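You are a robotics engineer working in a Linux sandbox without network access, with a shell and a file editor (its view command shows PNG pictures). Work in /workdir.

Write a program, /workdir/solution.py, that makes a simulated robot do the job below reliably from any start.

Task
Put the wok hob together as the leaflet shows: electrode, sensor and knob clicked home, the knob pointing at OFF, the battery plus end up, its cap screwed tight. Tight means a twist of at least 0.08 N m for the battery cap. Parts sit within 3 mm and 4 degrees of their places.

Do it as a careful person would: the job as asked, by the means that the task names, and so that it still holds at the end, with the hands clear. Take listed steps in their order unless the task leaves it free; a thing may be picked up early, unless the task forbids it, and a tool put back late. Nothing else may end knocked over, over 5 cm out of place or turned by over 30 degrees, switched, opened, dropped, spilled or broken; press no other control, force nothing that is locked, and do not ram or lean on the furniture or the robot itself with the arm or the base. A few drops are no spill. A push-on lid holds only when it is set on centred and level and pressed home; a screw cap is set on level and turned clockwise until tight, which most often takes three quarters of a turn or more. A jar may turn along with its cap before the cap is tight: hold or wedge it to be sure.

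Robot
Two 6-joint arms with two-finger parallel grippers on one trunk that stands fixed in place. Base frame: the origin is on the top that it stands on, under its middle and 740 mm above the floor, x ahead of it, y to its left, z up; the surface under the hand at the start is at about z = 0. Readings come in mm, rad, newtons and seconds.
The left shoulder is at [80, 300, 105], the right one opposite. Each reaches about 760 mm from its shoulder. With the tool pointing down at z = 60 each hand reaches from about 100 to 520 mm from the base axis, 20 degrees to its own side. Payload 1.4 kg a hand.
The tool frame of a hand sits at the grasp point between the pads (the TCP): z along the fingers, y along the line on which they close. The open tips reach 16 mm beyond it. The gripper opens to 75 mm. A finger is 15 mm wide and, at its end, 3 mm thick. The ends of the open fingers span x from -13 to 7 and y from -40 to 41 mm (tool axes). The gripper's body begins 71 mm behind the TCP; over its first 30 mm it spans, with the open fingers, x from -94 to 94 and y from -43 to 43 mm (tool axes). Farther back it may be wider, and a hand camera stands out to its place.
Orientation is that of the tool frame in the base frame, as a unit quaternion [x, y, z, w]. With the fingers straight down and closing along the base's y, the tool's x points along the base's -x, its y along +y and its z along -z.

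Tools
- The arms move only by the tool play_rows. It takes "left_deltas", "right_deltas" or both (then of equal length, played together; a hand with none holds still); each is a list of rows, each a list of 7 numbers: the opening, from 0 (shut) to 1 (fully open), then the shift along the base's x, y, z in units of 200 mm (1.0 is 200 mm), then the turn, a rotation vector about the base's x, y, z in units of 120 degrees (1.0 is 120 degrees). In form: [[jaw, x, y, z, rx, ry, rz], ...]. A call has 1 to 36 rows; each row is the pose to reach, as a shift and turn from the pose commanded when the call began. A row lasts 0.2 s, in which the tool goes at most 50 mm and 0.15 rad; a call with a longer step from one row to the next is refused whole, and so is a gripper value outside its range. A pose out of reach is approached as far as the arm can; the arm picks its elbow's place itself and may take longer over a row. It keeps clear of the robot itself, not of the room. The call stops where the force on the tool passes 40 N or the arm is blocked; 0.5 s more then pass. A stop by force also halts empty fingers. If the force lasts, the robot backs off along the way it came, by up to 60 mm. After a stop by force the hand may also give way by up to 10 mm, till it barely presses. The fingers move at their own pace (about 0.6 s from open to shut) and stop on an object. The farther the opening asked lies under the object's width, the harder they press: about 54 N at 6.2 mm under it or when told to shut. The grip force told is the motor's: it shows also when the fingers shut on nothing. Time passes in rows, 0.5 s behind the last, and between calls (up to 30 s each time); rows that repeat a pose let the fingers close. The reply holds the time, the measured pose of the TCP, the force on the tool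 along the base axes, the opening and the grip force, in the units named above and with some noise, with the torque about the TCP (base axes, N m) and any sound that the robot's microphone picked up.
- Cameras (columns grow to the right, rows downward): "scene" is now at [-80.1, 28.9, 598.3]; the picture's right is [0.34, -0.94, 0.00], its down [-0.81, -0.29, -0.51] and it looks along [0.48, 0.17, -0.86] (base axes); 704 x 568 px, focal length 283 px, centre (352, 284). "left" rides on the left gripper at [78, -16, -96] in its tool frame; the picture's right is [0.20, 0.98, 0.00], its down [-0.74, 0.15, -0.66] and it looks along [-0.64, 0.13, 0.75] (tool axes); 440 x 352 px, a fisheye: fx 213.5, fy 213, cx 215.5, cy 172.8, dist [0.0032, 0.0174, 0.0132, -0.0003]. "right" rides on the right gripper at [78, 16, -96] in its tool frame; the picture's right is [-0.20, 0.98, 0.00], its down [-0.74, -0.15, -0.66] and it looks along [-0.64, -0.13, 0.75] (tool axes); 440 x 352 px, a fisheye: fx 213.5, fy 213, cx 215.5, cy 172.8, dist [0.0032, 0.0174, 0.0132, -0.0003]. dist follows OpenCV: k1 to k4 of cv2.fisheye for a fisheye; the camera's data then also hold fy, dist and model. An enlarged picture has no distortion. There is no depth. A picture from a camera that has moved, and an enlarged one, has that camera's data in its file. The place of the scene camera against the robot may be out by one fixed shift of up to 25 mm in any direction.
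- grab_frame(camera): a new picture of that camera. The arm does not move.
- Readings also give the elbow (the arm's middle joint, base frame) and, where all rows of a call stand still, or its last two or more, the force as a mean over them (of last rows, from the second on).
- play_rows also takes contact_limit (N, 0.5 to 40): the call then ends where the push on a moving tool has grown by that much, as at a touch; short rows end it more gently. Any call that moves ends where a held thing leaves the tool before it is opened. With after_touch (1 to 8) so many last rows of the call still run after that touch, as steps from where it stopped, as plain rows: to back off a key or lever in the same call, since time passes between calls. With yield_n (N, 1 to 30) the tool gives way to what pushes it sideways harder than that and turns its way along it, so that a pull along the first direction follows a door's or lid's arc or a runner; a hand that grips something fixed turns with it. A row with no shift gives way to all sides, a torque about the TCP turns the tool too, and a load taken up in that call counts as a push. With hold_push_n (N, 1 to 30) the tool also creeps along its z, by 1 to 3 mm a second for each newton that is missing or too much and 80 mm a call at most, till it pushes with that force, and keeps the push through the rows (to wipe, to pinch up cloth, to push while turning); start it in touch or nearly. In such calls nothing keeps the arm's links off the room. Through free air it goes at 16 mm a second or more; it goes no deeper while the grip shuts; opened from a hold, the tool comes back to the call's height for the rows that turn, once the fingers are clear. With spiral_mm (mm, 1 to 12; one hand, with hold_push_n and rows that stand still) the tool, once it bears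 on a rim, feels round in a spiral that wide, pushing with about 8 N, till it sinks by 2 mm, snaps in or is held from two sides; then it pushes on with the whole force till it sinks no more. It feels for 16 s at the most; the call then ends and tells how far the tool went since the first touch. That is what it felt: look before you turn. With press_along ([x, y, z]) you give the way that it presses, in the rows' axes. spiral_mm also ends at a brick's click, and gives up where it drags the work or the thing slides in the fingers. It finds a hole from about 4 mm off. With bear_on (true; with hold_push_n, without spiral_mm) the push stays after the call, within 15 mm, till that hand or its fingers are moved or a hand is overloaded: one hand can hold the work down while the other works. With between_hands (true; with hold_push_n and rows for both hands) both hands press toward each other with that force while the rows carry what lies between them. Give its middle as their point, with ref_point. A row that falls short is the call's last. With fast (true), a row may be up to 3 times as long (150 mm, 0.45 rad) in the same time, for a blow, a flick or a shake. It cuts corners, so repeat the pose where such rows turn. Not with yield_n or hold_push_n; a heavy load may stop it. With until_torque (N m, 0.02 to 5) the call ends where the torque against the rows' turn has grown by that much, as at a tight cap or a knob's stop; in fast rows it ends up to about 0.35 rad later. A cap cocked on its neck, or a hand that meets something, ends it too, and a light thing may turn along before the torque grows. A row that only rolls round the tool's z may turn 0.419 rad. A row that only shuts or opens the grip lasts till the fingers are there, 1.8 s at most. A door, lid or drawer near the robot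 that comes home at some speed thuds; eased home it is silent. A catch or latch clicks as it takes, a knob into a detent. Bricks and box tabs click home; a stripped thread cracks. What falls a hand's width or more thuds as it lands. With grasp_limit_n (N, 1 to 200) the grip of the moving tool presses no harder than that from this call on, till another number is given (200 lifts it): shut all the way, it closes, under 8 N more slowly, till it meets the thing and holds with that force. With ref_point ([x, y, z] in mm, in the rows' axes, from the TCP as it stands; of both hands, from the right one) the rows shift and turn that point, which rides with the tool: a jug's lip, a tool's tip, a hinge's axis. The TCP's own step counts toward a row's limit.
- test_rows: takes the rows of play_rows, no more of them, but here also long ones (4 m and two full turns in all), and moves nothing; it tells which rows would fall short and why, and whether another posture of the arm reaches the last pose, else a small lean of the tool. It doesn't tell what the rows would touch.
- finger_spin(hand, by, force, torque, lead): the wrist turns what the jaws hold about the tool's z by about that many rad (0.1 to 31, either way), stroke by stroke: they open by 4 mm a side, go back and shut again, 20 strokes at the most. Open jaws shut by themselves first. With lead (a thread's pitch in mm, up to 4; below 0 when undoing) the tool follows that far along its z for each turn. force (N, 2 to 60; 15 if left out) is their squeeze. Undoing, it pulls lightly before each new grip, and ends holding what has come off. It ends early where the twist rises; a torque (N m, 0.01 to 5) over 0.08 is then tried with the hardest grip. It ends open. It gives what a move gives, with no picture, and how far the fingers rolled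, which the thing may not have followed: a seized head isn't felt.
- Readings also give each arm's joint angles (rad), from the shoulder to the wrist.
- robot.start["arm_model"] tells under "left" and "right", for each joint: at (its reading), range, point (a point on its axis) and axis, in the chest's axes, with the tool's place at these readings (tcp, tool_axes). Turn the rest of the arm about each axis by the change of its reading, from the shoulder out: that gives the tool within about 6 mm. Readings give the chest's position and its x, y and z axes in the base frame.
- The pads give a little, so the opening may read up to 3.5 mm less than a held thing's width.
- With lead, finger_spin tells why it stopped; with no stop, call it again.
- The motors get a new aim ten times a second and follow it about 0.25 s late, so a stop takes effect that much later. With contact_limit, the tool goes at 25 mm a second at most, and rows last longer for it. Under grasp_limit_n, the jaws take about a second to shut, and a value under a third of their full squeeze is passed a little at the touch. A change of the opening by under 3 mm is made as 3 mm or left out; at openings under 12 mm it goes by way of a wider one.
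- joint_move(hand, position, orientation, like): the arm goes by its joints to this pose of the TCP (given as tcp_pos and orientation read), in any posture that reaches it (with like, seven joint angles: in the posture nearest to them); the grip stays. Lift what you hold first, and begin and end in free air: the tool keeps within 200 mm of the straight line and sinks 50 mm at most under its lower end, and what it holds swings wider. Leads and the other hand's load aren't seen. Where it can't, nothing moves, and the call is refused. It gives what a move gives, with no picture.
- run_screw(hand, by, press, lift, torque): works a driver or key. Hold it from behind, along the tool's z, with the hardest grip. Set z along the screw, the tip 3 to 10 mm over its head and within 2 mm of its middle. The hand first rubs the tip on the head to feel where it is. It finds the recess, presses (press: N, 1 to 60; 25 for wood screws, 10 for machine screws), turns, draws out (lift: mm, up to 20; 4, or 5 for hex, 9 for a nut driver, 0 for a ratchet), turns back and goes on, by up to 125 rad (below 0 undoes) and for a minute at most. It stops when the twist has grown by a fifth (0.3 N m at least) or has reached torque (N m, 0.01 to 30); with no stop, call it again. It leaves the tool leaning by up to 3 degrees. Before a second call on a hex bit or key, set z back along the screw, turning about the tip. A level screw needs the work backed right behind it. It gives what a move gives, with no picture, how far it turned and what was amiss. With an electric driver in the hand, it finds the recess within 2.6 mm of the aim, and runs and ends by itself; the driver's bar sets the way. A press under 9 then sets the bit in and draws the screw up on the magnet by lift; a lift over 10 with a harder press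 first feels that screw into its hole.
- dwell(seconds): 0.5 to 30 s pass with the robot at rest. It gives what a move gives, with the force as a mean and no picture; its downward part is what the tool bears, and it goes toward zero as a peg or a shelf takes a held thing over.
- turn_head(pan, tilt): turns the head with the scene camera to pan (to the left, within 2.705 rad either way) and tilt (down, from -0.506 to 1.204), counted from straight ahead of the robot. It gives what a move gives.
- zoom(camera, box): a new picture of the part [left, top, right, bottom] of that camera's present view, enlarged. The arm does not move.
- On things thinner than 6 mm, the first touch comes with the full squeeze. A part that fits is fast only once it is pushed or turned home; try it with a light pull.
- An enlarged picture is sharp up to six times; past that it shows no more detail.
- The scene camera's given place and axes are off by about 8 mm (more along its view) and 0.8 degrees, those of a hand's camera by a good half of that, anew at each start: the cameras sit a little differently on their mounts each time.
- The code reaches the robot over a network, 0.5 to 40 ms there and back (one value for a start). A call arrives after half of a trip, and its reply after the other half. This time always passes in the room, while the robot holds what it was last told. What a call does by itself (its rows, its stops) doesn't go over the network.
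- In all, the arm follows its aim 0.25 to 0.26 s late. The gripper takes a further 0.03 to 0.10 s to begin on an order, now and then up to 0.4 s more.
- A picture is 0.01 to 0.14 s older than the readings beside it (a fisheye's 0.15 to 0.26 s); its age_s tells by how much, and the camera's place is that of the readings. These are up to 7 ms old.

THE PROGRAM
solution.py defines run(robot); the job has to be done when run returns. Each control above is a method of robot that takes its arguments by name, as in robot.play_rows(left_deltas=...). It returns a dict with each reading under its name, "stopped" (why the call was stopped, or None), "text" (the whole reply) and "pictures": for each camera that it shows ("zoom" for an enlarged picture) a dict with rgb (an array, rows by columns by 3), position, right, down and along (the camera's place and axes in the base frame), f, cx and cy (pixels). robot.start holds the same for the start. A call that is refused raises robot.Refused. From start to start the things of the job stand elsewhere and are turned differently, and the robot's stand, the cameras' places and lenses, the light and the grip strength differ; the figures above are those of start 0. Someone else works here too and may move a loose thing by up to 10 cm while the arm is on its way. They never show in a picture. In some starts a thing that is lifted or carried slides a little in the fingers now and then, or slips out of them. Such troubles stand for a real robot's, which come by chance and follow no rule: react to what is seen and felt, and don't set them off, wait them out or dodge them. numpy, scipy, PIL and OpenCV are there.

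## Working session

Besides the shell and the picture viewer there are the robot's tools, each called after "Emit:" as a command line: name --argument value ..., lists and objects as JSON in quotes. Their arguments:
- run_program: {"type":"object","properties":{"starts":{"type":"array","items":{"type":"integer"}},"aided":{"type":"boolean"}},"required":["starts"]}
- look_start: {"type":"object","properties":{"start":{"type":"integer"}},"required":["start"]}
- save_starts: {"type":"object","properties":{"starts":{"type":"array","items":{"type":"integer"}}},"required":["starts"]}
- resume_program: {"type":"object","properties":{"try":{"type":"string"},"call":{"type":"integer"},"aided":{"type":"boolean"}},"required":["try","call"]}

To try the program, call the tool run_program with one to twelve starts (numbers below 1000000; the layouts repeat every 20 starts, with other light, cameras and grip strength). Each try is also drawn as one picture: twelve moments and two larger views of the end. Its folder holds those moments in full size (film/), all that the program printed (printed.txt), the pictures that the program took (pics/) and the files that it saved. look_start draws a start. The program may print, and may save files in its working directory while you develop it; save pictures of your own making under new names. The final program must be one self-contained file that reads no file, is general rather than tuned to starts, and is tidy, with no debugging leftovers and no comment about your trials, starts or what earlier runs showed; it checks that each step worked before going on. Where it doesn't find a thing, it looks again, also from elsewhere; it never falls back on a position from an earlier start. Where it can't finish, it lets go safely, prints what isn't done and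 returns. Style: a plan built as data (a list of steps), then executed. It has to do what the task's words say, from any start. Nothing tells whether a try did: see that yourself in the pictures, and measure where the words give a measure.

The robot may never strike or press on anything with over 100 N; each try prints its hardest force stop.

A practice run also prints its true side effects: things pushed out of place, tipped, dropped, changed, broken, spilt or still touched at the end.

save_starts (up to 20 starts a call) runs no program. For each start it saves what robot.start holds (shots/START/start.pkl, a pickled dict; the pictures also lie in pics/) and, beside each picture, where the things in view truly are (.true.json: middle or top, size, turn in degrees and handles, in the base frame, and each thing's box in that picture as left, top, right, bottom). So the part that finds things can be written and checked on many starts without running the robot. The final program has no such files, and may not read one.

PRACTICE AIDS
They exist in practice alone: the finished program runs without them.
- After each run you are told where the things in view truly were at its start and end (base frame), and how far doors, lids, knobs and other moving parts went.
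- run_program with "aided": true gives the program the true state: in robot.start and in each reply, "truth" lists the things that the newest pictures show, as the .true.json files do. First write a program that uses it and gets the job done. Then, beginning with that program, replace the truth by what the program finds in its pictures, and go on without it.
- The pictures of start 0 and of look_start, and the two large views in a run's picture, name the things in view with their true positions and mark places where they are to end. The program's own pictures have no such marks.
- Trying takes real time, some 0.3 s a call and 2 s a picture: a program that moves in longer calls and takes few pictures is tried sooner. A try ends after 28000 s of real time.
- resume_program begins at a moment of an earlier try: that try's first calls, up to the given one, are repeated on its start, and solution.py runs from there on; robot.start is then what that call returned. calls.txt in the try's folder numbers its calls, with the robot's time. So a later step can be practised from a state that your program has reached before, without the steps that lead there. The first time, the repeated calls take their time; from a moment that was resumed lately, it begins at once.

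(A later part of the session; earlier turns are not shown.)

Emit:
run_program --starts '[4,6,7,13]' --aided true

```text
start 4: the program ran to its end; ended at 55 s after 44 calls; force stops 0; side effects: none; picture: runs/016_start4/film.png
truly, at the start (base frame, mm): burner head middle [464.0, -75.0, 32.0], turned -90.0 degrees; flame ring middle [464.0, -208.0, 19.0], turned -90.0 degrees; ring cover middle [336.0, -208.0, 19.0], turned -90.0 degrees; inner flame crown middle [361.0, -67.0, 23.0], turned -78.0 degrees; inner flame cover middle [277.0, -86.0, 20.0], turned -111.0 degrees; wok stand middle [420.0, 385.0, 49.0], turned -90.0 degrees; knob collar middle [342.0, 539.0, 13.0], turned -131.0 degrees; hob battery middle [176.0, -262.0, 25.0], turned 139.0 degrees; spark electrode middle [184.0, -114.0, 6.0], turned -117.0 degrees; flame sensor middle [222.0, -150.0, 18.0], turned 5.0 degrees; hob knob middle [162.0, 293.0, 13.0], turned 20.0 degrees; battery cap middle [177.0, 433.0, 13.0], turned -96.0 degrees; orange t-shirt middle [368.0, -378.0, 36.0], its own corners (two of the hem, then the upper outer ends) [[372.0, -457.0, 5.0], [364.0, -385.0, 5.0], [466.0, -329.0, 5.0], [291.0, -433.0, 5.0]], the middle of its top edge [391.0, -294.0, 9.0], 21% lying open; washing basket middle [377.0, -381.0, 40.0], turned 0.0 degrees; wok hob case middle [372.0, 130.0, 53.0], turned -90.0 degrees; wok hob work board middle [372.0, 130.0, 13.0], turned -90.0 degrees
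truly, at the end (base frame, mm): burner head middle [464.0, -75.0, 32.0], turned -90.0 degrees; flame ring middle [464.0, -208.0, 19.0], turned -90.0 degrees; ring cover middle [336.0, -208.0, 19.0], turned -90.0 degrees; inner flame crown middle [361.0, -67.0, 23.0], turned -78.0 degrees; inner flame cover middle [277.0, -86.0, 20.0], turned -111.0 degrees; wok stand middle [420.0, 385.0, 49.0], turned -90.0 degrees; knob collar middle [342.0, 539.0, 13.0], turned -131.0 degrees; hob battery middle [176.0, -262.0, 25.0], turned 139.0 degrees; spark electrode middle [184.0, -114.0, 6.0], turned -117.0 degrees; flame sensor middle [222.0, -150.0, 18.0], turned 5.0 degrees; hob knob middle [162.0, 293.0, 13.0], turned 20.0 degrees; battery cap middle [177.0, 433.0, 13.0], turned -96.0 degrees; orange t-shirt middle [368.0, -378.0, 36.0], its own corners (two of the hem, then the upper outer ends) [[372.0, -457.0, 5.0], [364.0, -385.0, 5.0], [466.0, -329.0, 5.0], [291.0, -433.0, 5.0]], the middle of its top edge [391.0, -294.0, 9.0], 21% lying open; washing basket middle [377.0, -381.0, 40.0], turned 0.0 degrees; gas rail leaflet middle [641.0, 365.0, 133.0], turned -90.0 degrees; wok hob case middle [372.0, 130.0, 53.0], turned -90.0 degrees
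the left camera does not make out the hob
Not done: electrode, sensor, burner head, flame ring, ring cover, crown, crown cover, collar, battery, knob, battery cap, wok stand

start 6: the program ran to its end; ended at 984 s after 1069 calls; force stops 0; side effects: none; picture: runs/016_start6/film.png
truly, at the start (base frame, mm): burner head middle [464.0, -75.0, 32.0], turned -90.0 degrees; flame ring middle [464.0, -208.0, 19.0], turned -90.0 degrees; ring cover middle [336.0, -208.0, 19.0], turned -90.0 degrees; inner flame crown middle [337.0, -72.0, 23.0], turned 93.0 degrees; inner flame cover middle [166.0, -89.0, 8.0], turned 84.0 degrees; wok stand middle [420.0, 385.0, 49.0], turned -90.0 degrees; knob collar middle [262.0, 390.0, 17.0], turned -90.0 degrees; hob battery middle [165.0, -269.0, 25.0], turned -116.0 degrees; spark electrode middle [233.0, -84.0, 18.0], turned -126.0 degrees; flame sensor middle [185.0, -220.0, 7.0], turned -156.0 degrees; hob knob middle [181.0, 286.0, 13.0], turned -39.0 degrees; battery cap middle [254.0, 560.0, 15.0], turned 173.0 degrees; orange t-shirt middle [368.0, -378.0, 36.0], its own corners (two of the hem, then the upper outer ends) [[372.0, -457.0, 5.0], [364.0, -385.0, 5.0], [466.0, -329.0, 5.0], [291.0, -433.0, 5.0]], the middle of its top edge [391.0, -294.0, 9.0], 21% lying open; washing basket middle [377.0, -381.0, 40.0], turned 0.0 degrees; wok hob case middle [372.0, 130.0, 53.0], turned -90.0 degrees; wok hob work board middle [372.0, 130.0, 13.0], turned -90.0 degrees
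truly, at the end (base frame, mm): burner head middle [408.0, 130.0, 100.0], turned -71.0 degrees; flame ring middle [408.0, 131.0, 105.0], turned -21.0 degrees; ring cover middle [408.0, 130.0, 113.0], turned -40.0 degrees; inner flame crown middle [407.0, 130.0, 121.0], turned 123.0 degrees; inner flame cover middle [407.0, 130.0, 133.0], turned 129.0 degrees; wok stand middle [409.0, 131.0, 109.0], turned -180.0 degrees; knob collar middle [272.0, 56.0, 77.0], turned -176.0 degrees; hob battery middle [272.0, 204.0, 67.0], turned -64.0 degrees; spark electrode middle [361.0, 174.0, 97.0], turned 59.0 degrees; flame sensor middle [361.0, 86.0, 98.0], turned -48.0 degrees; hob knob middle [272.0, 55.0, 95.0], turned -90.0 degrees; battery cap middle [272.0, 205.0, 85.0], turned 56.0 degrees; orange t-shirt middle [368.0, -378.0, 36.0], its own corners (two of the hem, then the upper outer ends) [[372.0, -457.0, 5.0], [364.0, -385.0, 5.0], [466.0, -329.0, 5.0], [291.0, -433.0, 5.0]], the middle of its top edge [391.0, -294.0, 9.0], 21% lying open; washing basket middle [377.0, -381.0, 40.0], turned 0.0 degrees; wok hob case middle [372.0, 130.0, 53.0], turned -90.0 degrees; gas rail leaflet middle [641.0, 365.0, 133.0], turned -90.0 degrees
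The hob is assembled.

start 7: the program ran to its end; ended at 434 s after 451 calls; force stops 0; side effects: none; picture: runs/016_start7/film.png
truly, at the start (base frame, mm): burner head middle [464.0, -175.0, 32.0], turned -90.0 degrees; flame ring middle [464.0, -308.0, 19.0], turned -90.0 degrees; ring cover middle [336.0, -308.0, 19.0], turned -90.0 degrees; inner flame crown middle [374.0, -181.0, 23.0], turned -157.0 degrees; inner flame cover middle [184.0, -324.0, 8.0], turned -162.0 degrees; wok stand middle [420.0, 285.0, 49.0], turned -90.0 degrees; knob collar middle [275.0, 296.0, 17.0], turned 156.0 degrees; hob battery middle [247.0, -335.0, 37.0], turned -90.0 degrees; spark electrode middle [192.0, -204.0, 6.0], turned -171.0 degrees; flame sensor middle [247.0, -280.0, 36.0], turned -90.0 degrees; hob knob middle [156.0, 208.0, 13.0], turned -19.0 degrees; battery cap middle [232.0, 372.0, 25.0], turned -169.0 degrees; orange t-shirt middle [368.0, -478.0, 36.0], its own corners (two of the hem, then the upper outer ends) [[372.0, -557.0, 5.0], [364.0, -485.0, 5.0], [466.0, -429.0, 5.0], [291.0, -533.0, 5.0]], the middle of its top edge [391.0, -394.0, 9.0], 21% lying open; washing basket middle [377.0, -481.0, 40.0], turned 0.0 degrees; gas rail leaflet middle [641.0, 265.0, 133.0], turned -90.0 degrees; wok hob leaflet middle [646.0, -214.0, 133.0], turned -89.0 degrees
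truly, at the end (base frame, mm): burner head middle [407.0, 30.0, 100.0], turned -62.0 degrees; flame ring middle [407.0, 30.0, 105.0], turned -42.0 degrees; ring cover middle [406.0, 29.0, 113.0], turned -29.0 degrees; inner flame crown middle [407.0, 30.0, 121.0], turned -139.0 degrees; inner flame cover middle [184.0, -324.0, 8.0], turned -162.0 degrees; wok stand middle [420.0, 285.0, 49.0], turned -90.0 degrees; knob collar middle [275.0, 296.0, 17.0], turned 156.0 degrees; hob battery middle [247.0, -335.0, 37.0], turned -90.0 degrees; spark electrode middle [361.0, 74.0, 97.0], turned 65.0 degrees; flame sensor middle [361.0, -14.0, 98.0], turned -16.0 degrees; hob knob middle [156.0, 208.0, 13.0], turned -19.0 degrees; battery cap middle [232.0, 372.0, 25.0], turned -169.0 degrees; orange t-shirt middle [368.0, -478.0, 36.0], its own corners (two of the hem, then the upper outer ends) [[372.0, -557.0, 5.0], [364.0, -485.0, 5.0], [466.0, -429.0, 5.0], [291.0, -533.0, 5.0]], the middle of its top edge [391.0, -394.0, 9.0], 21% lying open; washing basket middle [377.0, -481.0, 40.0], turned 0.0 degrees; checked tea towel middle [405.0, 570.0, 21.0], its own corners [[261.0, 570.0, 1.0], [417.0, 506.0, 1.0], [503.0, 634.0, 1.0], [368.0, 613.0, 4.0]], 22% lying open; gas rail leaflet middle [641.0, 265.0, 133.0], turned -90.0 degrees
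crown cover: the left arm has no clear way
crown cover: the left arm has no clear way
crown cover: the left arm has no clear way
crown cover: the left arm has no clear way
crown cover: the left arm has no clear way
crown cover: the left arm has no clear way
crown cover: the left arm has no clear way
crown cover: the left arm has no clear way
crown cover: the left arm has no clear way
crown cover: the left arm has no clear way
crown cover: the left arm has no clear way
crown cover: the left arm has no clear way
Not done: crown cover, collar, battery, knob, battery cap, wok stand

start 13: the program ran to its end; ended at 404 s after 493 calls; force stops 0; side effects: none; picture: runs/016_start13/film.png
truly, at the start (base frame, mm): burner head middle [464.0, -75.0, 32.0], turned -90.0 degrees; flame ring middle [464.0, -208.0, 19.0], turned -90.0 degrees; ring cover middle [336.0, -208.0, 19.0], turned -90.0 degrees; inner flame crown middle [369.0, -40.0, 23.0], turned 75.0 degrees; inner flame cover middle [257.0, -67.0, 20.0], turned -162.0 degrees; wok stand middle [408.0, 401.0, 49.0], turned -179.0 degrees; knob collar middle [262.0, 390.0, 17.0], turned -90.0 degrees; hob battery middle [188.0, -274.0, 25.0], turned 158.0 degrees; spark electrode middle [206.0, -130.0, 6.0], turned -24.0 degrees; flame sensor middle [182.0, -191.0, 7.0], turned -61.0 degrees; hob knob middle [186.0, 274.0, 13.0], turned 53.0 degrees; battery cap middle [197.0, 440.0, 13.0], turned -167.0 degrees; orange t-shirt middle [368.0, -378.0, 36.0], its own corners (two of the hem, then the upper outer ends) [[372.0, -457.0, 5.0], [364.0, -385.0, 5.0], [466.0, -329.0, 5.0], [291.0, -433.0, 5.0]], the middle of its top edge [391.0, -294.0, 9.0], 21% lying open; washing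 basket middle [377.0, -381.0, 40.0], turned 0.0 degrees; wok hob case middle [372.0, 130.0, 53.0], turned -90.0 degrees; wok hob work board middle [372.0, 130.0, 13.0], turned -90.0 degrees
truly, at the end (base frame, mm): burner head middle [464.0, -75.0, 32.0], turned -90.0 degrees; flame ring middle [464.0, -208.0, 19.0], turned -90.0 degrees; ring cover middle [336.0, -208.0, 19.0], turned -90.0 degrees; inner flame crown middle [369.0, -40.0, 23.0], turned 75.0 degrees; inner flame cover middle [257.0, -67.0, 20.0], turned -162.0 degrees; wok stand middle [408.0, 401.0, 49.0], turned -179.0 degrees; knob collar middle [262.0, 390.0, 17.0], turned -90.0 degrees; hob battery middle [188.0, -274.0, 25.0], turned 158.0 degrees; spark electrode middle [361.0, 174.0, 97.0], turned 149.0 degrees; flame sensor middle [361.0, 86.0, 98.0], turned -59.0 degrees; hob knob middle [186.0, 274.0, 13.0], turned 53.0 degrees; battery cap middle [197.0, 440.0, 13.0], turned -167.0 degrees; orange t-shirt middle [368.0, -378.0, 36.0], its own corners (two of the hem, then the upper outer ends) [[372.0, -457.0, 5.0], [364.0, -385.0, 5.0], [466.0, -329.0, 5.0], [291.0, -433.0, 5.0]], the middle of its top edge [391.0, -294.0, 9.0], 21% lying open; washing basket middle [377.0, -381.0, 40.0], turned 0.0 degrees; gas rail leaflet middle [641.0, 365.0, 133.0], turned -90.0 degrees; wok hob case middle [372.0, 130.0, 53.0], turned -90.0 degrees
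sensor: the sensor does not click
sensor: the sensor is not where it was
sensor: the sensor is not where it was
sensor: the sensor is not where it was
sensor: the sensor is not where it was
sensor: the sensor is not where it was
sensor: the sensor is not where it was
sensor: the sensor is not where it was
sensor: the sensor is not where it was
sensor: the sensor is not where it was
sensor: the sensor is not where it was
sensor: the sensor is not where it was
Not done: sensor, burner head, flame ring, ring cover, crown, crown cover, collar, battery, knob, battery cap, wok stand
```

```bash
cd /workdir; cut -c1-200 runs/016_start4/notes.txt; for k in 6 7 13; do echo == $k; grep -E "TROUBLE|cost|PUT|STALL|SLID|GONE|WIDE|SCREW|squeeze|wall in| > " runs/016_start$k/notes.txt | sed 's/array//' | cut -c1-190 | head -48; done
```

```text
[11s c5 v1] hob 0.96 [0.5, 0.4, 0.45, 0.26, 0.31, 0.38, 0.91, 0.92, 0.93, 0.34, 0.37, 0.3, 0.47, 0.36, 0.38]
[12s c7 v3] scene [0.95 0.85 0.83] [-0.86 -0.3  -0.38] [-0.02  0.08 -0.04] [365.29 138.11   0.  ]
[17s c10 v5] bearings left 0.38 [315, 434] [-2.49 -6.05 -5.75] [-1.35  0.29 -0.08]
[19s c13 v7] bearings left 0.00 [0, 0] [0. 0. 0.] [0. 0. 0.]
[22s c16 v9] bearings left 0.00 [0, 0] [0. 0. 0.] [0. 0. 0.]
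[25s c19 v11] bearings left 0.33 [304, 353] [-4.05 -0.95 -1.63] [-0.47  0.85 -0.01]
[27s c22 v13] bearings left 0.00 [0, 0] [0. 0. 0.] [0. 0. 0.]
[30s c25 v15] bearings left 0.31 [339, 425] [-1.55  2.97  2.17] [ 0.65  0.36 -0.06]
[33s c28 v17] bearings left 0.96 [242, 323] [-5.14 13.08  3.38] [ 0.57  2.45 -2.76]
[39s c31 v19] bearings left 0.90 [368, 429] [-9.37  0.45 -2.2 ] [0.55 0.29 0.75]
[43s c34 v21] bearings left 0.90 [373, 452] [4.44 1.58 1.17] [ 0.14 -0.44 -0.52]
[46s c37 v23] bearings left 0.90 [386, 469] [-0.28  0.71  0.48] [ 0.17 -0.11  0.06]
[50s c40 v25] bearings left 0.90 [341, 444] [-0.49 -0.84 -0.28] [-0.1  -0.06  0.26]
[52s c43 v27] bearings left 0.86 [421, 463] [ 0.44 -0.07 -0.41] [0.15 0.15 0.11]
[52s c43 v27] wall in calls 45.52 cpu 6.13
== 6
[88s c69 v49] electrode cost 4.48 [('L', -45, 12.4, 1.2, '')]
[145s c103 v57]    > play_rows None ['heard: snap']
[154s c110 v59] PUT electrode [0.35 0.13 1.7  0.  ] (([-11.,  44.,  97.]), 59.0, 0, [79.0, 114.0])
[161s c113 v62] sensor cost 13.96 [('R', 90, 13, 1.2, [-235.0, -318.0, 6.0]), ('R', 68, 13, 0.9, '')]
[198s c144 v70] PUT sensor [340.11 -90.86  90.12   0.  ] (([-235., -299.,    6.]), 0.0, 90, [-2.0, 15.0])
[200s c147 v73] sensor cost 3.83 [('R', 68, 13, 0.9, '')]
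[252s c183 v81]    > play_rows None ['heard: snap']
[265s c190 v83] PUT sensor [0.05 0.12 0.35 0.  ] (([-11., -44.,  98.]), -48.0, 0, [79.0, 116.0])
[268s c193 v86] burner head cost 1.39 [('L', 30, 32, 0.7, '')]
[332s c234 v96] PUT burner head [ 0.56 -0.27  1.63  0.  ] (([ 36.,   0., 100.]), -71.0, 0, [80.0, 120.0])
[335s c237 v99] flame ring cost 3.55 [('R', 38, 13.8, 1.9, '')]
[391s c289 v111] PUT flame ring [ 0.77 -0.05  0.07  0.  ] (([ 36.,   1., 105.]), -21.0, 0, [98.0, 112.0])
[394s c292 v114] ring cover cost 1.89 [('L', 38, 20.8, 1.1, '')]
[454s c350 v126] PUT ring cover [ 1.28 -0.25  0.08  0.  ] (([ 36.,   0., 113.]), -40.0, 0, [106.0, 120.0])
[457s c353 v129] crown cost 1.27 [('L', 23, 38, 0.8, '')]
[482s c371 v135] SLID [1.17 0.23 4.33] [-0.22 -2.23 -0.1 ]
[483s c371 v135] crown cost 0.28 [('L', 25, 38, 0.0, '')]
[531s c412 v143] PUT crown [ 0.67 -0.16  0.17  0.  ] (([ 35.,   1., 121.]), 123.0, 0, [110.0, 132.0])
[533s c415 v146] crown cover cost 1.61 [('L', 23, 42, 1.2, '')]
[598s c483 v160] PUT crown cover [ 0.37 -0.46  0.83  0.  ] (([ 35.,   0., 133.]), 129.0, 0, [125.0, 141.0])
[601s c486 v163] collar cost 2.62 [('L', 7, 47.4, 1.8, '')]
[674s c554 v177] PUT collar [0.84 0.63 0.52 0.  ] (([-100.,  -74.,   77.]), -176.0, 0, [72.0, 81.0])
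[676s c557 v180] battery cost 1.98 [('L', 45, 14, 0.8, '')]
[769s c625 v192] PUT battery [ 0.91 -0.28  0.92  0.  ] (([-100.,   74.,   67.]), -64.0, 0, [42.0, 93.0])
[772s c628 v195] knob cost 4.05 [('L', 0, 38, 1.0, '')]
[847s c671 v203]    > play_rows None ['heard: snap']
[857s c678 v205] PUT knob [ 0.18  0.88  0.58 -0.07] (([-100.,  -75.,   95.]), -90.0, 0, [82.0, 109.0])
[862s c681 v208] battery cap cost 19.19 [('L', 105, 30, 0.7, [-125.0, 188.0, 27.0]), ('L', 52, 30, 0.6, [-100.0, 325.0, 12.0]), ('L', 7, 30, 0.6, '')]
[905s c712 v216] PUT battery cap [126.59 -58.08  86.82   0.  ] (([-129.,  198.,   27.]), -172.0, 87, [6.0, 47.0])
[910s c715 v219] battery cap cost 9.91 [('L', 52, 30, 0.6, [-125.0, 200.0, 12.0]), ('L', 7, 30, 0.6, '')]
[952s c747 v227] PUT battery cap [125.71 -59.98   0.19   0.  ] (([-123.,  199.,   25.]), 113.0, 0, [12.0, 37.0])
[954s c750 v230] battery cap cost 1.13 [('L', 7, 30, 0.6, '')]
[1258s c894 v240] SCREWED -740.00 [1.12 1.76 1.06 0.  ]
[1269s c901 v242] PUT battery cap [0.94 1.63 3.21 0.  ] (([-100.,   75.,   85.]), 56.0, 0, [72.0, 97.0])
[1271s c904 v245] battery cap cost 1.19 [('L', 7, 30, 0.6, '')]
[1294s c920 v249] SCREWED -20.00 [0.44 0.47 0.91 0.  ]
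[1304s c927 v251] PUT battery cap [0.72 1.06 3.37 0.  ] (([-100.,   75.,   85.]), 56.0, 0, [72.0, 97.0])
[1306s c930 v254] battery cap cost 1.18 [('L', 7, 30, 0.6, '')]
[1329s c947 v258] SCREWED -20.00 [0.44 0.35 1.1  0.  ]
[1340s c954 v260] PUT battery cap [0.43 0.67 3.32 0.  ] (([-100.,   75.,   85.]), 56.0, 0, [72.0, 97.0])
[1343s c957 v263] battery cap cost 1.18 [('L', 7, 30, 0.6, '')]
[1364s c970 v267] SCREWED -20.00 [ 0.65 -0.1   0.85  0.  ]
[1375s c977 v269] PUT battery cap [0.33 0.56 3.34 0.  ] (([-100.,   75.,   85.]), 56.0, 0, [72.0, 97.0])
[1377s c980 v272] battery cap cost 1.18 [('L', 7, 30, 0.6, '')]
[1398s c996 v276] SCREWED -20.00 [0.48 0.28 0.9  0.  ]
[1409s c1003 v278] PUT battery cap [0.33 0.68 2.97 0.  ] (([-100.,   75.,   85.]), 56.0, 0, [72.0, 97.0])
[1411s c1006 v281] wok stand cost 1.52 [('L', 30, 6.3, 0.7, '')]
[1487s c1065 v293] PUT wok stand [ 1.87 -0.16  0.08  0.27] (([ 37.,   1., 109.]), -180.0, 0, [72.0, 146.0])
== 7
[93s c69 v49] electrode cost 4.55 [('L', -45, 12.4, 1.2, '')]
[163s c120 v59]    > play_rows None ['heard: snap']
[173s c127 v61] PUT electrode [0.06 0.07 0.22 0.  ] (([-11.,  44.,  97.]), 65.0, 0, [79.0, 114.0])
[176s c130 v64] sensor cost 1.59 [('R', 15, 13, 1.0, '')]
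[253s c189 v76]    > play_rows None ['heard: snap']
[263s c196 v78] PUT sensor [ 0.42 -0.27  2.9   0.  ] (([-11., -44.,  98.]), -16.0, 0, [79.0, 116.0])
[266s c199 v81] burner head cost 1.23 [('R', 23, 32, 0.7, '')]
[365s c260 v95] PUT burner head [ 0.37 -0.03  1.82  0.  ] (([ 35.,   0., 100.]), -62.0, 0, [80.0, 120.0])
[369s c263 v98] flame ring cost 2.82 [('R', 23, 13.8, 2.1, '')]
[416s c302 v108] PUT flame ring [ 0.38 -0.11  0.16  0.  ] (([ 35.,   0., 105.]), -42.0, 0, [98.0, 112.0])
[419s c305 v111] ring cover cost 1.69 [('R', 23, 20.8, 1.2, '')]
[475s c354 v123] PUT ring cover [ 1.22 -0.2   0.06  0.  ] (([ 34.,  -1., 113.]), -29.0, 0, [106.0, 120.0])
[479s c357 v126] crown cost 1.29 [('R', 23, 38, 0.8, '')]
[540s c411 v138] PUT crown [ 0.53 -0.15  0.14  0.  ] (([ 35.,   0., 121.]), -139.0, 0, [110.0, 132.0])
[546s c414 v141] squeeze left 42 0.01 [-0.58  0.14 -0.61  0.28 -0.59 -0.8 ]
[547s c414 v141] squeeze right 42 -0.22 [-0.03  0.65  0.2   0.38  0.09 -0.07]
[547s c414 v141] crown cover cost 13.84 [('L', 48, 42, 3.9, [-105.0, 0.0, 72.0]), ('L', 23, 42, 1.2, '')]
[553s c415 v141] TROUBLE the left arm has no clear way
[560s c418 v144] squeeze left 42 0.02 [ 0.04  0.52 -0.18 -0.01 -0.29 -0.97]
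[560s c418 v144] squeeze right 42 -0.22 [-0.7  -0.3  -0.21 -0.24 -0.26  1.  ]
[561s c418 v144] crown cover cost 13.95 [('L', 46, 42, 3.9, [-235.0, -125.0, 0.0]), ('L', 23, 42, 1.2, '')]
[562s c418 v144] TROUBLE the left arm has no clear way
[571s c421 v147] squeeze left 42 0.02 [ 0.04  0.52 -0.18 -0.01 -0.29 -0.97]
[571s c421 v147] squeeze right 42 -0.22 [-0.7  -0.3  -0.21 -0.24 -0.26  1.  ]
[572s c421 v147] crown cover cost 13.95 [('L', 46, 42, 3.9, [-235.0, -125.0, 0.0]), ('L', 23, 42, 1.2, '')]
[573s c421 v147] TROUBLE the left arm has no clear way
[580s c424 v150] squeeze left 42 0.02 [ 0.04  0.52 -0.18 -0.01 -0.29 -0.97]
[581s c424 v150] squeeze right 42 -0.22 [-0.7  -0.3  -0.21 -0.24 -0.26  1.  ]
[581s c424 v150] crown cover cost 13.95 [('L', 46, 42, 3.9, [-235.0, -125.0, 0.0]), ('L', 23, 42, 1.2, '')]
[582s c424 v150] TROUBLE the left arm has no clear way
[590s c427 v153] squeeze left 42 0.02 [ 0.04  0.52 -0.18 -0.01 -0.29 -0.97]
[591s c427 v153] squeeze right 42 -0.22 [-0.7  -0.3  -0.21 -0.24 -0.26  1.  ]
[592s c427 v153] crown cover cost 13.95 [('L', 46, 42, 3.9, [-235.0, -125.0, 0.0]), ('L', 23, 42, 1.2, '')]
[592s c427 v153] TROUBLE the left arm has no clear way
[602s c430 v156] squeeze left 42 0.02 [ 0.04  0.52 -0.18 -0.01 -0.29 -0.97]
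[602s c430 v156] squeeze right 42 -0.22 [-0.7  -0.3  -0.21 -0.24 -0.26  1.  ]
[603s c430 v156] crown cover cost 13.95 [('L', 46, 42, 3.9, [-235.0, -125.0, 0.0]), ('L', 23, 42, 1.2, '')]
[604s c430 v156] TROUBLE the left arm has no clear way
[613s c433 v159] squeeze left 42 0.02 [ 0.04  0.52 -0.18 -0.01 -0.29 -0.97]
[614s c433 v159] squeeze right 42 -0.22 [-0.7  -0.3  -0.21 -0.24 -0.26  1.  ]
[614s c433 v159] crown cover cost 13.95 [('L', 46, 42, 3.9, [-235.0, -125.0, 0.0]), ('L', 23, 42, 1.2, '')]
[615s c433 v159] TROUBLE the left arm has no clear way
[624s c436 v162] squeeze left 42 0.02 [ 0.04  0.52 -0.18 -0.01 -0.29 -0.97]
[624s c436 v162] squeeze right 42 -0.22 [-0.7  -0.3  -0.21 -0.24 -0.26  1.  ]
[625s c436 v162] crown cover cost 13.95 [('L', 46, 42, 3.9, [-235.0, -125.0, 0.0]), ('L', 23, 42, 1.2, '')]
[626s c436 v162] TROUBLE the left arm has no clear way
[634s c439 v165] squeeze left 42 0.02 [ 0.04  0.52 -0.18 -0.01 -0.29 -0.97]
[635s c439 v165] squeeze right 42 -0.22 [-0.7  -0.3  -0.21 -0.24 -0.26  1.  ]
== 13
[91s c69 v49] squeeze left 12.40 0.27 [-1.   -0.64 -0.67  0.45 -0.79  0.  ]
[92s c69 v49] squeeze left 35 0.54 [ 0.25 -0.97 -0.81 -0.95 -0.67 -0.97]
[93s c69 v49] squeeze right 12.40 -0.00 [ 0.88 -0.54 -1.   -0.15  0.36 -0.13]
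[93s c69 v49] squeeze right 35 0.84 [-1.    0.06 -0.31  0.05  0.23 -0.69]
[98s c69 v49] electrode cost 13.95 [('R', -93, 35, 0.5, [-252.0, -225.0, 6.0]), ('L', 75, 12.4, 0.9, '')]
[119s c84 v55] SLID [ 1.68  0.41 -0.87] [ -1.1    0.99 -21.93]
[123s c84 v55] electrode cost 13.91 [('R', -89, 35, 0.0, [-252.0, -225.0, 6.0]), ('L', 75, 12.4, 0.9, '')]
[145s c100 v59] PUT electrode [351.62 -89.27  89.42   0.  ] (([-236., -228.,    6.]), -87.0, 90, [-2.0, 15.0])
[148s c103 v62] electrode cost 4.51 [('L', 68, 12.4, 0.7, '')]
[220s c148 v70]    > play_rows None ['heard: snap']
[224s c149 v70]    > play_rows None ['heard: pop']
[227s c151 v70]    > play_rows None ['heard: snap']
[230s c155 v72] PUT electrode [ 0.21 -0.01  0.09  0.  ] (([-11.,  44.,  97.]), 149.0, 0, [79.0, 114.0])
[232s c158 v75] sensor cost 3.68 [('R', 60, 13, 1.2, '')]
[349s c230 v87]    > play_rows None ['heard: snap']
[352s c234 v89] PUT sensor False (([-11., -44.,  98.]), -59.0, 0, [79.0, 116.0])
[352s c234 v89] TROUBLE the sensor does not click
[372s c257 v111] sensor cost 1.48 [('L', 15, 13, 0.9, '')]
[376s c260 v113] TROUBLE the sensor is not where it was
[393s c283 v135] sensor cost 2.19 [('R', 38, 13, 1.0, '')]
[399s c286 v137] TROUBLE the sensor is not where it was
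[405s c293 v144] sensor cost 2.22 [('L', 7, 13, 0.8, '')]
[412s c297 v146] TROUBLE the sensor is not where it was
[430s c320 v168] sensor cost 2.42 [('L', 45, 13, 0.8, '')]
[435s c323 v170] TROUBLE the sensor is not where it was
[452s c346 v192] sensor cost 2.76 [('L', 7, 13, 0.8, '')]
[459s c349 v194] TROUBLE the sensor is not where it was
[478s c372 v216] sensor cost 3.51 [('L', 15, 13, 0.9, '')]
[483s c375 v218] TROUBLE the sensor is not where it was
[500s c398 v240] sensor cost 3.50 [('L', -22, 13, 0.9, '')]
[506s c401 v242] TROUBLE the sensor is not where it was
[524s c424 v264] sensor cost 4.16 [('R', 38, 13, 0.9, '')]
[530s c427 v266] TROUBLE the sensor is not where it was
[535s c434 v273] sensor cost 4.01 [('R', -22, 13, 0.9, '')]
[541s c437 v275] TROUBLE the sensor is not where it was
[560s c460 v297] sensor cost 4.32 [('L', 7, 13, 0.8, '')]
[566s c463 v299] TROUBLE the sensor is not where it was
[583s c486 v321] sensor cost 4.41 [('L', 45, 13, 0.8, '')]
[588s c489 v323] TROUBLE the sensor is not where it was
[590s c492 v326] wall in calls 514.96 cpu 80.62
```

```bash
cd /workdir; awk '/c103 v62/,/c260 v113/' runs/016_start13/notes.txt | sed 's/array//; s/measure //' | cut -c1-175 | head -150; grep -o "'heard[^\"]*" runs/016_start13/notes.txt | sort | uniq -c
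```

```text
[148s c103 v62] electrode cost 4.51 [('L', 68, 12.4, 0.7, '')]
[156s c107 v64] electrode [62, 63] 0.68 [0.61 0.93] [150, 67] x [-1.03 -0.73  0.2 ] [-0.02  0.37  0.45] cam [-0.68  0.66  0.61] hob [0. 0.]
[156s c107 v64] electrode [62, 63] 0.78 [0.89 0.61] [150, 67] x [-0.23 -0.51  0.4 ] [-0.04  0.7   0.49] cam [-0.37 -0.48  0.44] hob [0. 0.]
[156s c107 v64] true (([-236., -228.,    6.]), -87.0, 90, [-2.0, 15.0]) [-238.52 -227.61    7.03]
[158s c110 v64] settle 3 [0.21 0.37 0.17] [ 0.07 -0.03  0.09]
[161s c117 v64] settle 7 [0.35 0.37 0.77] [ 0.08 -0.01 -0.03]
[163s c118 v64] grip 11.20 57.40 [1.2, -0.9, -0.3]
[166s c121 v66] electrode [64, 65] 0.65 [0.74 0.53] [108, 36] x [ 0.95 -0.09  0.05] [-0.01  0.22 -0.37] cam [-0.07  0.59 -0.22] hob [0. 0.]
[166s c121 v66] electrode [64, 65] 0.72 [0.72 0.9 ] [108, 30] x [ 2.08 -0.03  0.42] [-0.45 10.06 -0.19] cam [-0.42  1.77 -0.15] hob [0. 0.]
[166s c121 v66] electrode [64, 65] 0.72 [0.72 0.91] [108, 33] x [2.41 0.02 0.46] [ 0.43 -9.58 -0.29] cam [-0.35  2.02 -0.34] hob [0. 0.]
[166s c121 v66] true (([-236., -228.,   37.]), -87.0, 90, [28.0, 46.0]) [-237.16 -227.61   38.4 ] 90.68
[176s c123 v66] settle 1 [-1.26 -0.33 -2.39] [-0.27  0.54  0.1 ]
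[177s c125 v68] electrode [66, 67] 0.73 [0.81 0.74] [78, 46] x [ 0.5  -0.45  0.49] [-0.34 -0.09 -0.  ] cam [0.27 0.03 0.72] hob [0.92 0.96]
[177s c125 v68] true (([ -9.,  45., 117.]), 149.0, 1, [100.0, 135.0]) [ -9.27  44.55 118.21] 0.82
[184s c133 v68] settle 8 [ 0.48 -0.48  0.16] [ 0.2  -0.09 -0.04]
[186s c135 v70] electrode [68, 69] 0.71 [0.76 0.74] [87, 47] x [ 0.32 -0.34 -1.03] [-0.07 -0.13  0.  ] cam [ 0.38 -0.74  0.14] hob [0.85 0.96]
[186s c135 v70] electrode [68, 69] 0.68 [0.69 0.78] [84, 46] x [ 0.28 -0.38 -1.26] [ 9.    2.69 -0.07] cam [ 0.36 -0.7  -0.01] hob [0.85 0.96]
[186s c135 v70] electrode [68, 69] 0.70 [0.75 0.74] [87, 47] x [ 0.32 -0.38 -0.8 ] [-9.46 -2.61  0.01] cam [ 0.4  -0.78  0.27] hob [0.85 0.96]
[186s c135 v70] electrode [68, 69] 0.56 [0.65 0.5 ] [82, 48] x [ 0.55 -1.39 -1.15] [17.    4.59 -0.06] cam [ 0.   -0.68 -0.61] hob [0.86 0.96]
[186s c135 v70] electrode [68, 69] 0.60 [0.65 0.62] [91, 45] x [-0.34  0.43 -0.5 ] [-11.15  -1.24   0.67] cam [-0.34 -0.88  0.06] hob [0.85 0.96]
[186s c135 v70] electrode [68, 69] 0.18 [0.16 0.29] [86, 28] x [ 0.47 -0.3  -1.68] [ 0.68  5.86 -0.99] cam [-0.19 -0.7  -0.78] hob [0.88 0.96]
[187s c135 v70] electrode [68, 69] 0.67 [0.77 0.6 ] [87, 47] x [ 1.21 -0.25  0.31] [-9.14 -2.53  0.01] cam [-0.32 -1.    0.4 ] hob [0.86 0.96]
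[187s c135 v70] electrode [68, 69] 0.67 [0.7  0.74] [83, 46] x [ 0.9  -0.07 -0.74] [19.64  5.49 -0.14] cam [ 0.14 -0.67 -0.41] hob [0.85 0.96]
[187s c135 v70] electrode [68, 69] 0.60 [0.64 0.64] [83, 42] x [ 2.32 -4.26 -0.56] [17.53  4.61 -0.01] cam [-0.32 -0.68 -1.18] hob [0.86 0.96]
[187s c135 v70] electrode [68, 69] 0.33 [0.33 0.38] [88, 50] x [ 0.6   1.66 -0.38] [-4.42  0.3   0.57] cam [ 0.1  -0.73 -0.23] hob [0.85 0.96]
[187s c135 v70] electrode [68, 69] 0.39 [0.39 0.44] [97, 45] x [ 0.79  0.21 -1.58] [-2.13  2.67  1.26] cam [-0.39 -0.67 -1.3 ] hob [0.87 0.96]
[187s c135 v70] true (([-11.,  44., 108.]), 149.0, 0, [90.0, 125.0]) [-10.93  44.25 107.31] 0.28
[190s c136 v70]   h 9.31 10.50 [0.23 0.39] [0.25 0.03 0.08] [-0.4, 1.0, 1.3]
[191s c137 v70]   h 7.81 9.76 [-0.54 -0.22] [ 0.26  0.01 -0.  ] [-3.4, -3.4, -1.3]
[192s c138 v70]   h 6.31 9.47 [-1.51 -0.31] [ 0.24  0.28 -0.01] [-0.3, -1.4, -0.7]
[193s c139 v70]   h 4.81 8.19 [-0.74  0.92] [0.2  0.34 0.33] [-2.8, -3.1, -0.3]
[196s c140 v70]   h 3.31 8.33 [-0.93  0.48] [0.29 0.34 0.24] [-0.5, 0.7, 1.2]
[199s c141 v70]   F 3 [-0.19  0.53  6.    0.1  -0.11 -0.14] [-0.3, -0.5, 0.4] [-0.1, -0.03, 0.0]
[202s c142 v70]   F 6 [-0.24  1.18 -0.04  0.91  0.24  0.03] [1.7, -1.3, 2.4] [-0.09, -0.01, 0.01]
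[205s c143 v70]   F 2 [-0.49 -0.02  0.73  0.23 -0.1  -0.16] [1.3, 1.3, 2.7] [0.01, 0.03, 0.02]
[208s c144 v70]   F 4 [-0.28  0.43  0.31  0.33 -0.11 -0.07] [-0.1, -0.7, 2.9] [0.02, 0.03, 0.01]
[211s c145 v70]   F 6 [-0.4   0.9  -0.99  0.56  0.02  0.  ] [-0.7, -0.7, 4.9] [-0.05, -0.02, 0.01]
[214s c146 v70]   F 9 [-0.31  1.53 -1.89  0.53 -0.13  0.08] [0.0, -1.1, 9.2] [-0.04, 0.03, 0.02]
[216s c147 v70]   F 12 [-0.51  1.73 -2.47  0.62 -0.17  0.06] [-0.4, -1.3, 12.3] [-0.1, 0.07, 0.04]
[220s c148 v70]    > play_rows None ['heard: snap']
[220s c148 v70]   F 15 [-0.94  1.52 -4.29  0.57 -0.01  0.18] [-1.3, -0.7, 14.5] [-0.13, 0.1, 0.04]
[224s c149 v70]    > play_rows None ['heard: pop']
[227s c151 v70]    > play_rows None ['heard: snap']
[230s c155 v72] electrode [70, 71] 0.89 [0.97 0.79] [116, 33] x [-0.03  0.21 -0.01] [ 0.09 -0.01 -0.  ] cam [ 0.36 -0.07 -0.61] hob [0.85 0.98]
[230s c155 v72] PUT electrode [ 0.21 -0.01  0.09  0.  ] (([-11.,  44.,  97.]), 149.0, 0, [79.0, 114.0])
[230s c155 v72] STATE
[231s c156 v73] HOB 0.97 [ 0.01  0.01  0.   -0.   -0.    0.01]
[232s c158 v75] sensor cost 3.68 [('R', 60, 13, 1.2, '')]
[240s c162 v77] sensor [75, 76] 0.86 [0.9 0. ] [159, 0] x [ 0.9  -0.03  0.95] [0.39 0.22 0.47] cam [-0.44 -0.24  0.34] hob [0. 0.]
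[240s c162 v77] true (([-190., -321.,    7.]), -61.0, 90, [0.0, 13.0]) [-189.43 -321.83    7.45]
[241s c163 v77] settle 1 [ 0.65 -0.18 -1.44] [-0.36 -0.06  0.4 ]
[244s c167 v77] settle 4 [-0.24  0.23  0.53] [ 0.2   0.05 -0.11]
[245s c168 v77] grip 11.40 58.30 [0.3, -0.7, 1.1]
[248s c171 v79] sensor [77, 78] 0.90 [0.97 0.88] [102, 26] x [-0.04 -0.05 -0.55] [-0.01  0.    0.23] cam [0.56 0.02 0.67] hob [0. 0.]
[248s c171 v79] true (([-190., -322.,   38.]), 100.0, 91, [31.0, 45.0]) [-188.93 -322.53   38.37] 90.76
[257s c174 v79] settle 2 [ 0.5  -0.49 -0.37] [ 0.14  0.19 -0.04]
[258s c176 v81] sensor [79, 80] 0.89 [0.97 0.9 ] [79, 52] x [-1.3   0.58 -1.07] [-0.08  0.11 -0.  ] cam [ 0.43 -1.11  0.64] hob [0.93 0.95]
[258s c176 v81] true (([-12., -43., 116.]), -60.0, 0, [97.0, 134.0]) [-12.03 -43.51 115.04] 0.23
[266s c184 v81] settle 8 [-0.74 -0.12  2.63] [ 0.14 -0.34  0.3 ]
[267s c186 v83] sensor [81, 82] 0.92 [0.99 0.95] [90, 44] x [ 0.23 -0.08  0.9 ] [ 0.12 -0.18 -0.  ] cam [0.12 0.86 0.04] hob [0.89 0.94]
[267s c186 v83] true (([-10., -44., 108.]), -60.0, 0, [89.0, 126.0]) [ -9.72 -43.96 107.77] 0.16
[274s c194 v83] settle 8 [-0.23  0.31 -0.24] [-0.11  0.02 -0.02]
[275s c196 v85] sensor [83, 84] 0.90 [0.99 0.89] [86, 47] x [ 0.16 -0.17 -0.43] [0.06 0.06 0.  ] cam [-0.18 -0.31 -0.2 ] hob [0.88 0.95]
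[275s c196 v85] true (([-11., -45., 109.]), -60.0, 0, [91.0, 128.0]) [-10.42 -44.57 109.31] 0.18
[277s c198 v85] settle 2 [ 0.13  0.05 -0.65] [-0.04  0.07 -0.09]
[279s c200 v87] sensor [85, 86] 0.92 [0.99 0.96] [85, 45] x [ 0.97 -0.58  0.51] [ 0.04  0.   -0.  ] cam [-0.28  0.67 -0.79] hob [0.87 0.95]
[279s c200 v87] true (([-10., -45., 111.]), -60.0, 0, [92.0, 129.0]) [ -9.98 -44.7  110.66] 0.10
[286s c208 v87] settle 8 [-0.92 -0.73  0.02] [-0.13  0.24  0.09]
[287s c209 v87]   h 10.48 10.82 [-0.58 -0.19] [-0.03  0.1   0.12] [1.5, 0.5, 0.4]
[288s c210 v87]   h 8.98 8.48 [ 0.25 -0.07] [-0.02 -0.05  0.06] [4.6, 0.3, 1.4]
[290s c211 v87]   h 7.48 7.09 [ 0.24 -0.49] [-0.03 -0.12  0.09] [2.7, 1.5, 1.7]
[291s c212 v87]   h 5.98 6.19 [ 0.92 -0.4 ] [-0.07  0.01 -0.16] [0.8, -0.2, -0.9]
[292s c213 v87]   h 4.48 6.22 [-0.16  0.16] [-0.15  0.09 -0.08] [-1.8, 0.3, -0.8]
[292s c214 v87]   h 2.98 5.90 [-0.26  0.14] [-0.13  0.15 -0.11] [0.2, 0.4, 0.9]
[294s c215 v87]   h -0.02 2.71 [ 0.47 -0.6 ] [-0.11  0.13 -0.23] [5.5, 1.7, 1.0]
[295s c216 v87]   h -3.02 1.03 [-0.08 -0.35] [-0.2   0.12 -0.17] [2.4, 1.2, 2.6]
[297s c217 v87]   h -6.02 0.62 [ 0.49 -0.99] [-0.74 -0.14 -0.23] [-3.8, -2.3, 1.0]
[302s c218 v87]   F 9 [-0.89 -0.28 -2.02  0.08  0.21  0.08] [2.4, 0.5, 8.5] [0.12, 0.11, 0.01]
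[305s c219 v87]   F 12 [-1.41 -1.14 -4.11 -0.1   0.33 -0.02] [-1.6, -0.7, 10.3] [0.14, 0.1, 0.02]
[309s c220 v87]   F 15 [-1.39 -1.67 -5.2  -0.2   0.33  0.05] [-1.2, -1.6, 12.6] [0.09, 0.14, 0.04]
[313s c221 v87]   F 18 [-2.41 -1.08 -6.9  -0.4   0.57  0.03] [0.9, -1.4, 17.6] [0.04, 0.22, 0.03]
[317s c222 v87]   F 21 [-3.09 -1.97 -8.79 -0.62  0.75 -0.04] [1.4, -0.1, 20.1] [0.03, 0.25, 0.01]
[320s c223 v87]   F 24 [ -3.81  -2.53 -10.63  -0.67   0.81  -0.09] [0.4, -0.5, 23.4] [0.02, 0.31, 0.02]
[324s c224 v87]   F 27 [ -4.24  -3.08 -15.22  -1.16   1.3   -0.16] [-0.5, -0.5, 26.4] [0.06, 0.21, -0.04]
[328s c225 v87]   F 30 [ -4.38  -3.35 -16.87  -1.2    1.34  -0.26] [0.4, 0.6, 30.5] [-0.05, 0.26, -0.06]
[331s c226 v87]   F 33 [ -4.34  -3.44 -18.12  -1.23   1.23  -0.27] [1.1, -0.6, 32.6] [-0.06, 0.33, -0.05]
[334s c227 v87]   F 36 [ -4.43  -3.9  -19.16  -1.15   1.38  -0.44] [-1.6, -0.7, 34.6] [0.03, 0.28, -0.03]
[349s c230 v87]    > play_rows None ['heard: snap']
[352s c234 v89] sensor [87, 88] 0.21 [0.27 0.17] [44, 18] x [-0.31  0.41 -2.38] [ 0.05 -0.31  0.01] cam [-0.19  0.05 -0.94] hob [0.79 0.94]
[352s c234 v89] sensor [87, 88] 0.37 [0.38 0.46] [47, 24] x [ 0.67 -0.94  0.25] [ 0.08 -0.07 -0.  ] cam [-0.2   0.04 -0.93] hob [0.79 0.93]
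[352s c234 v89] sensor [87, 88] 0.25 [0.1  0.71] [39, 17] x [ 0.43 -0.35 -0.5 ] [-0.26 -0.    0.02] cam [-0.17  0.05 -0.98] hob [0.79 0.94]
[352s c234 v89] PUT sensor False (([-11., -44.,  98.]), -59.0, 0, [79.0, 116.0])
[352s c234 v89] TROUBLE the sensor does not click
[352s c234 v89] STATE
[354s c235 v90] HOB 0.95 [-0.01  0.02  0.   -0.   -0.    0.01]
[371s c257 v111] found sensor 0 1.02 [ -3.38 -42.85  88.59] 0.35 true (([-11., -44.,  98.]), -59.0, 0, [79.0, 116.0])
[372s c257 v111] sensor cost 1.48 [('L', 15, 13, 0.9, '')]
[376s c260 v113] sensor [111, 112] 0.40 [0.43 0.  ] [116, 0] x [0.18 0.38 0.6 ] [-1.49  1.11  0.16] cam [-0.12 -0.21  3.61] hob [0.41 0.96]
      1 'heard: pop']
      3 'heard: snap']
```

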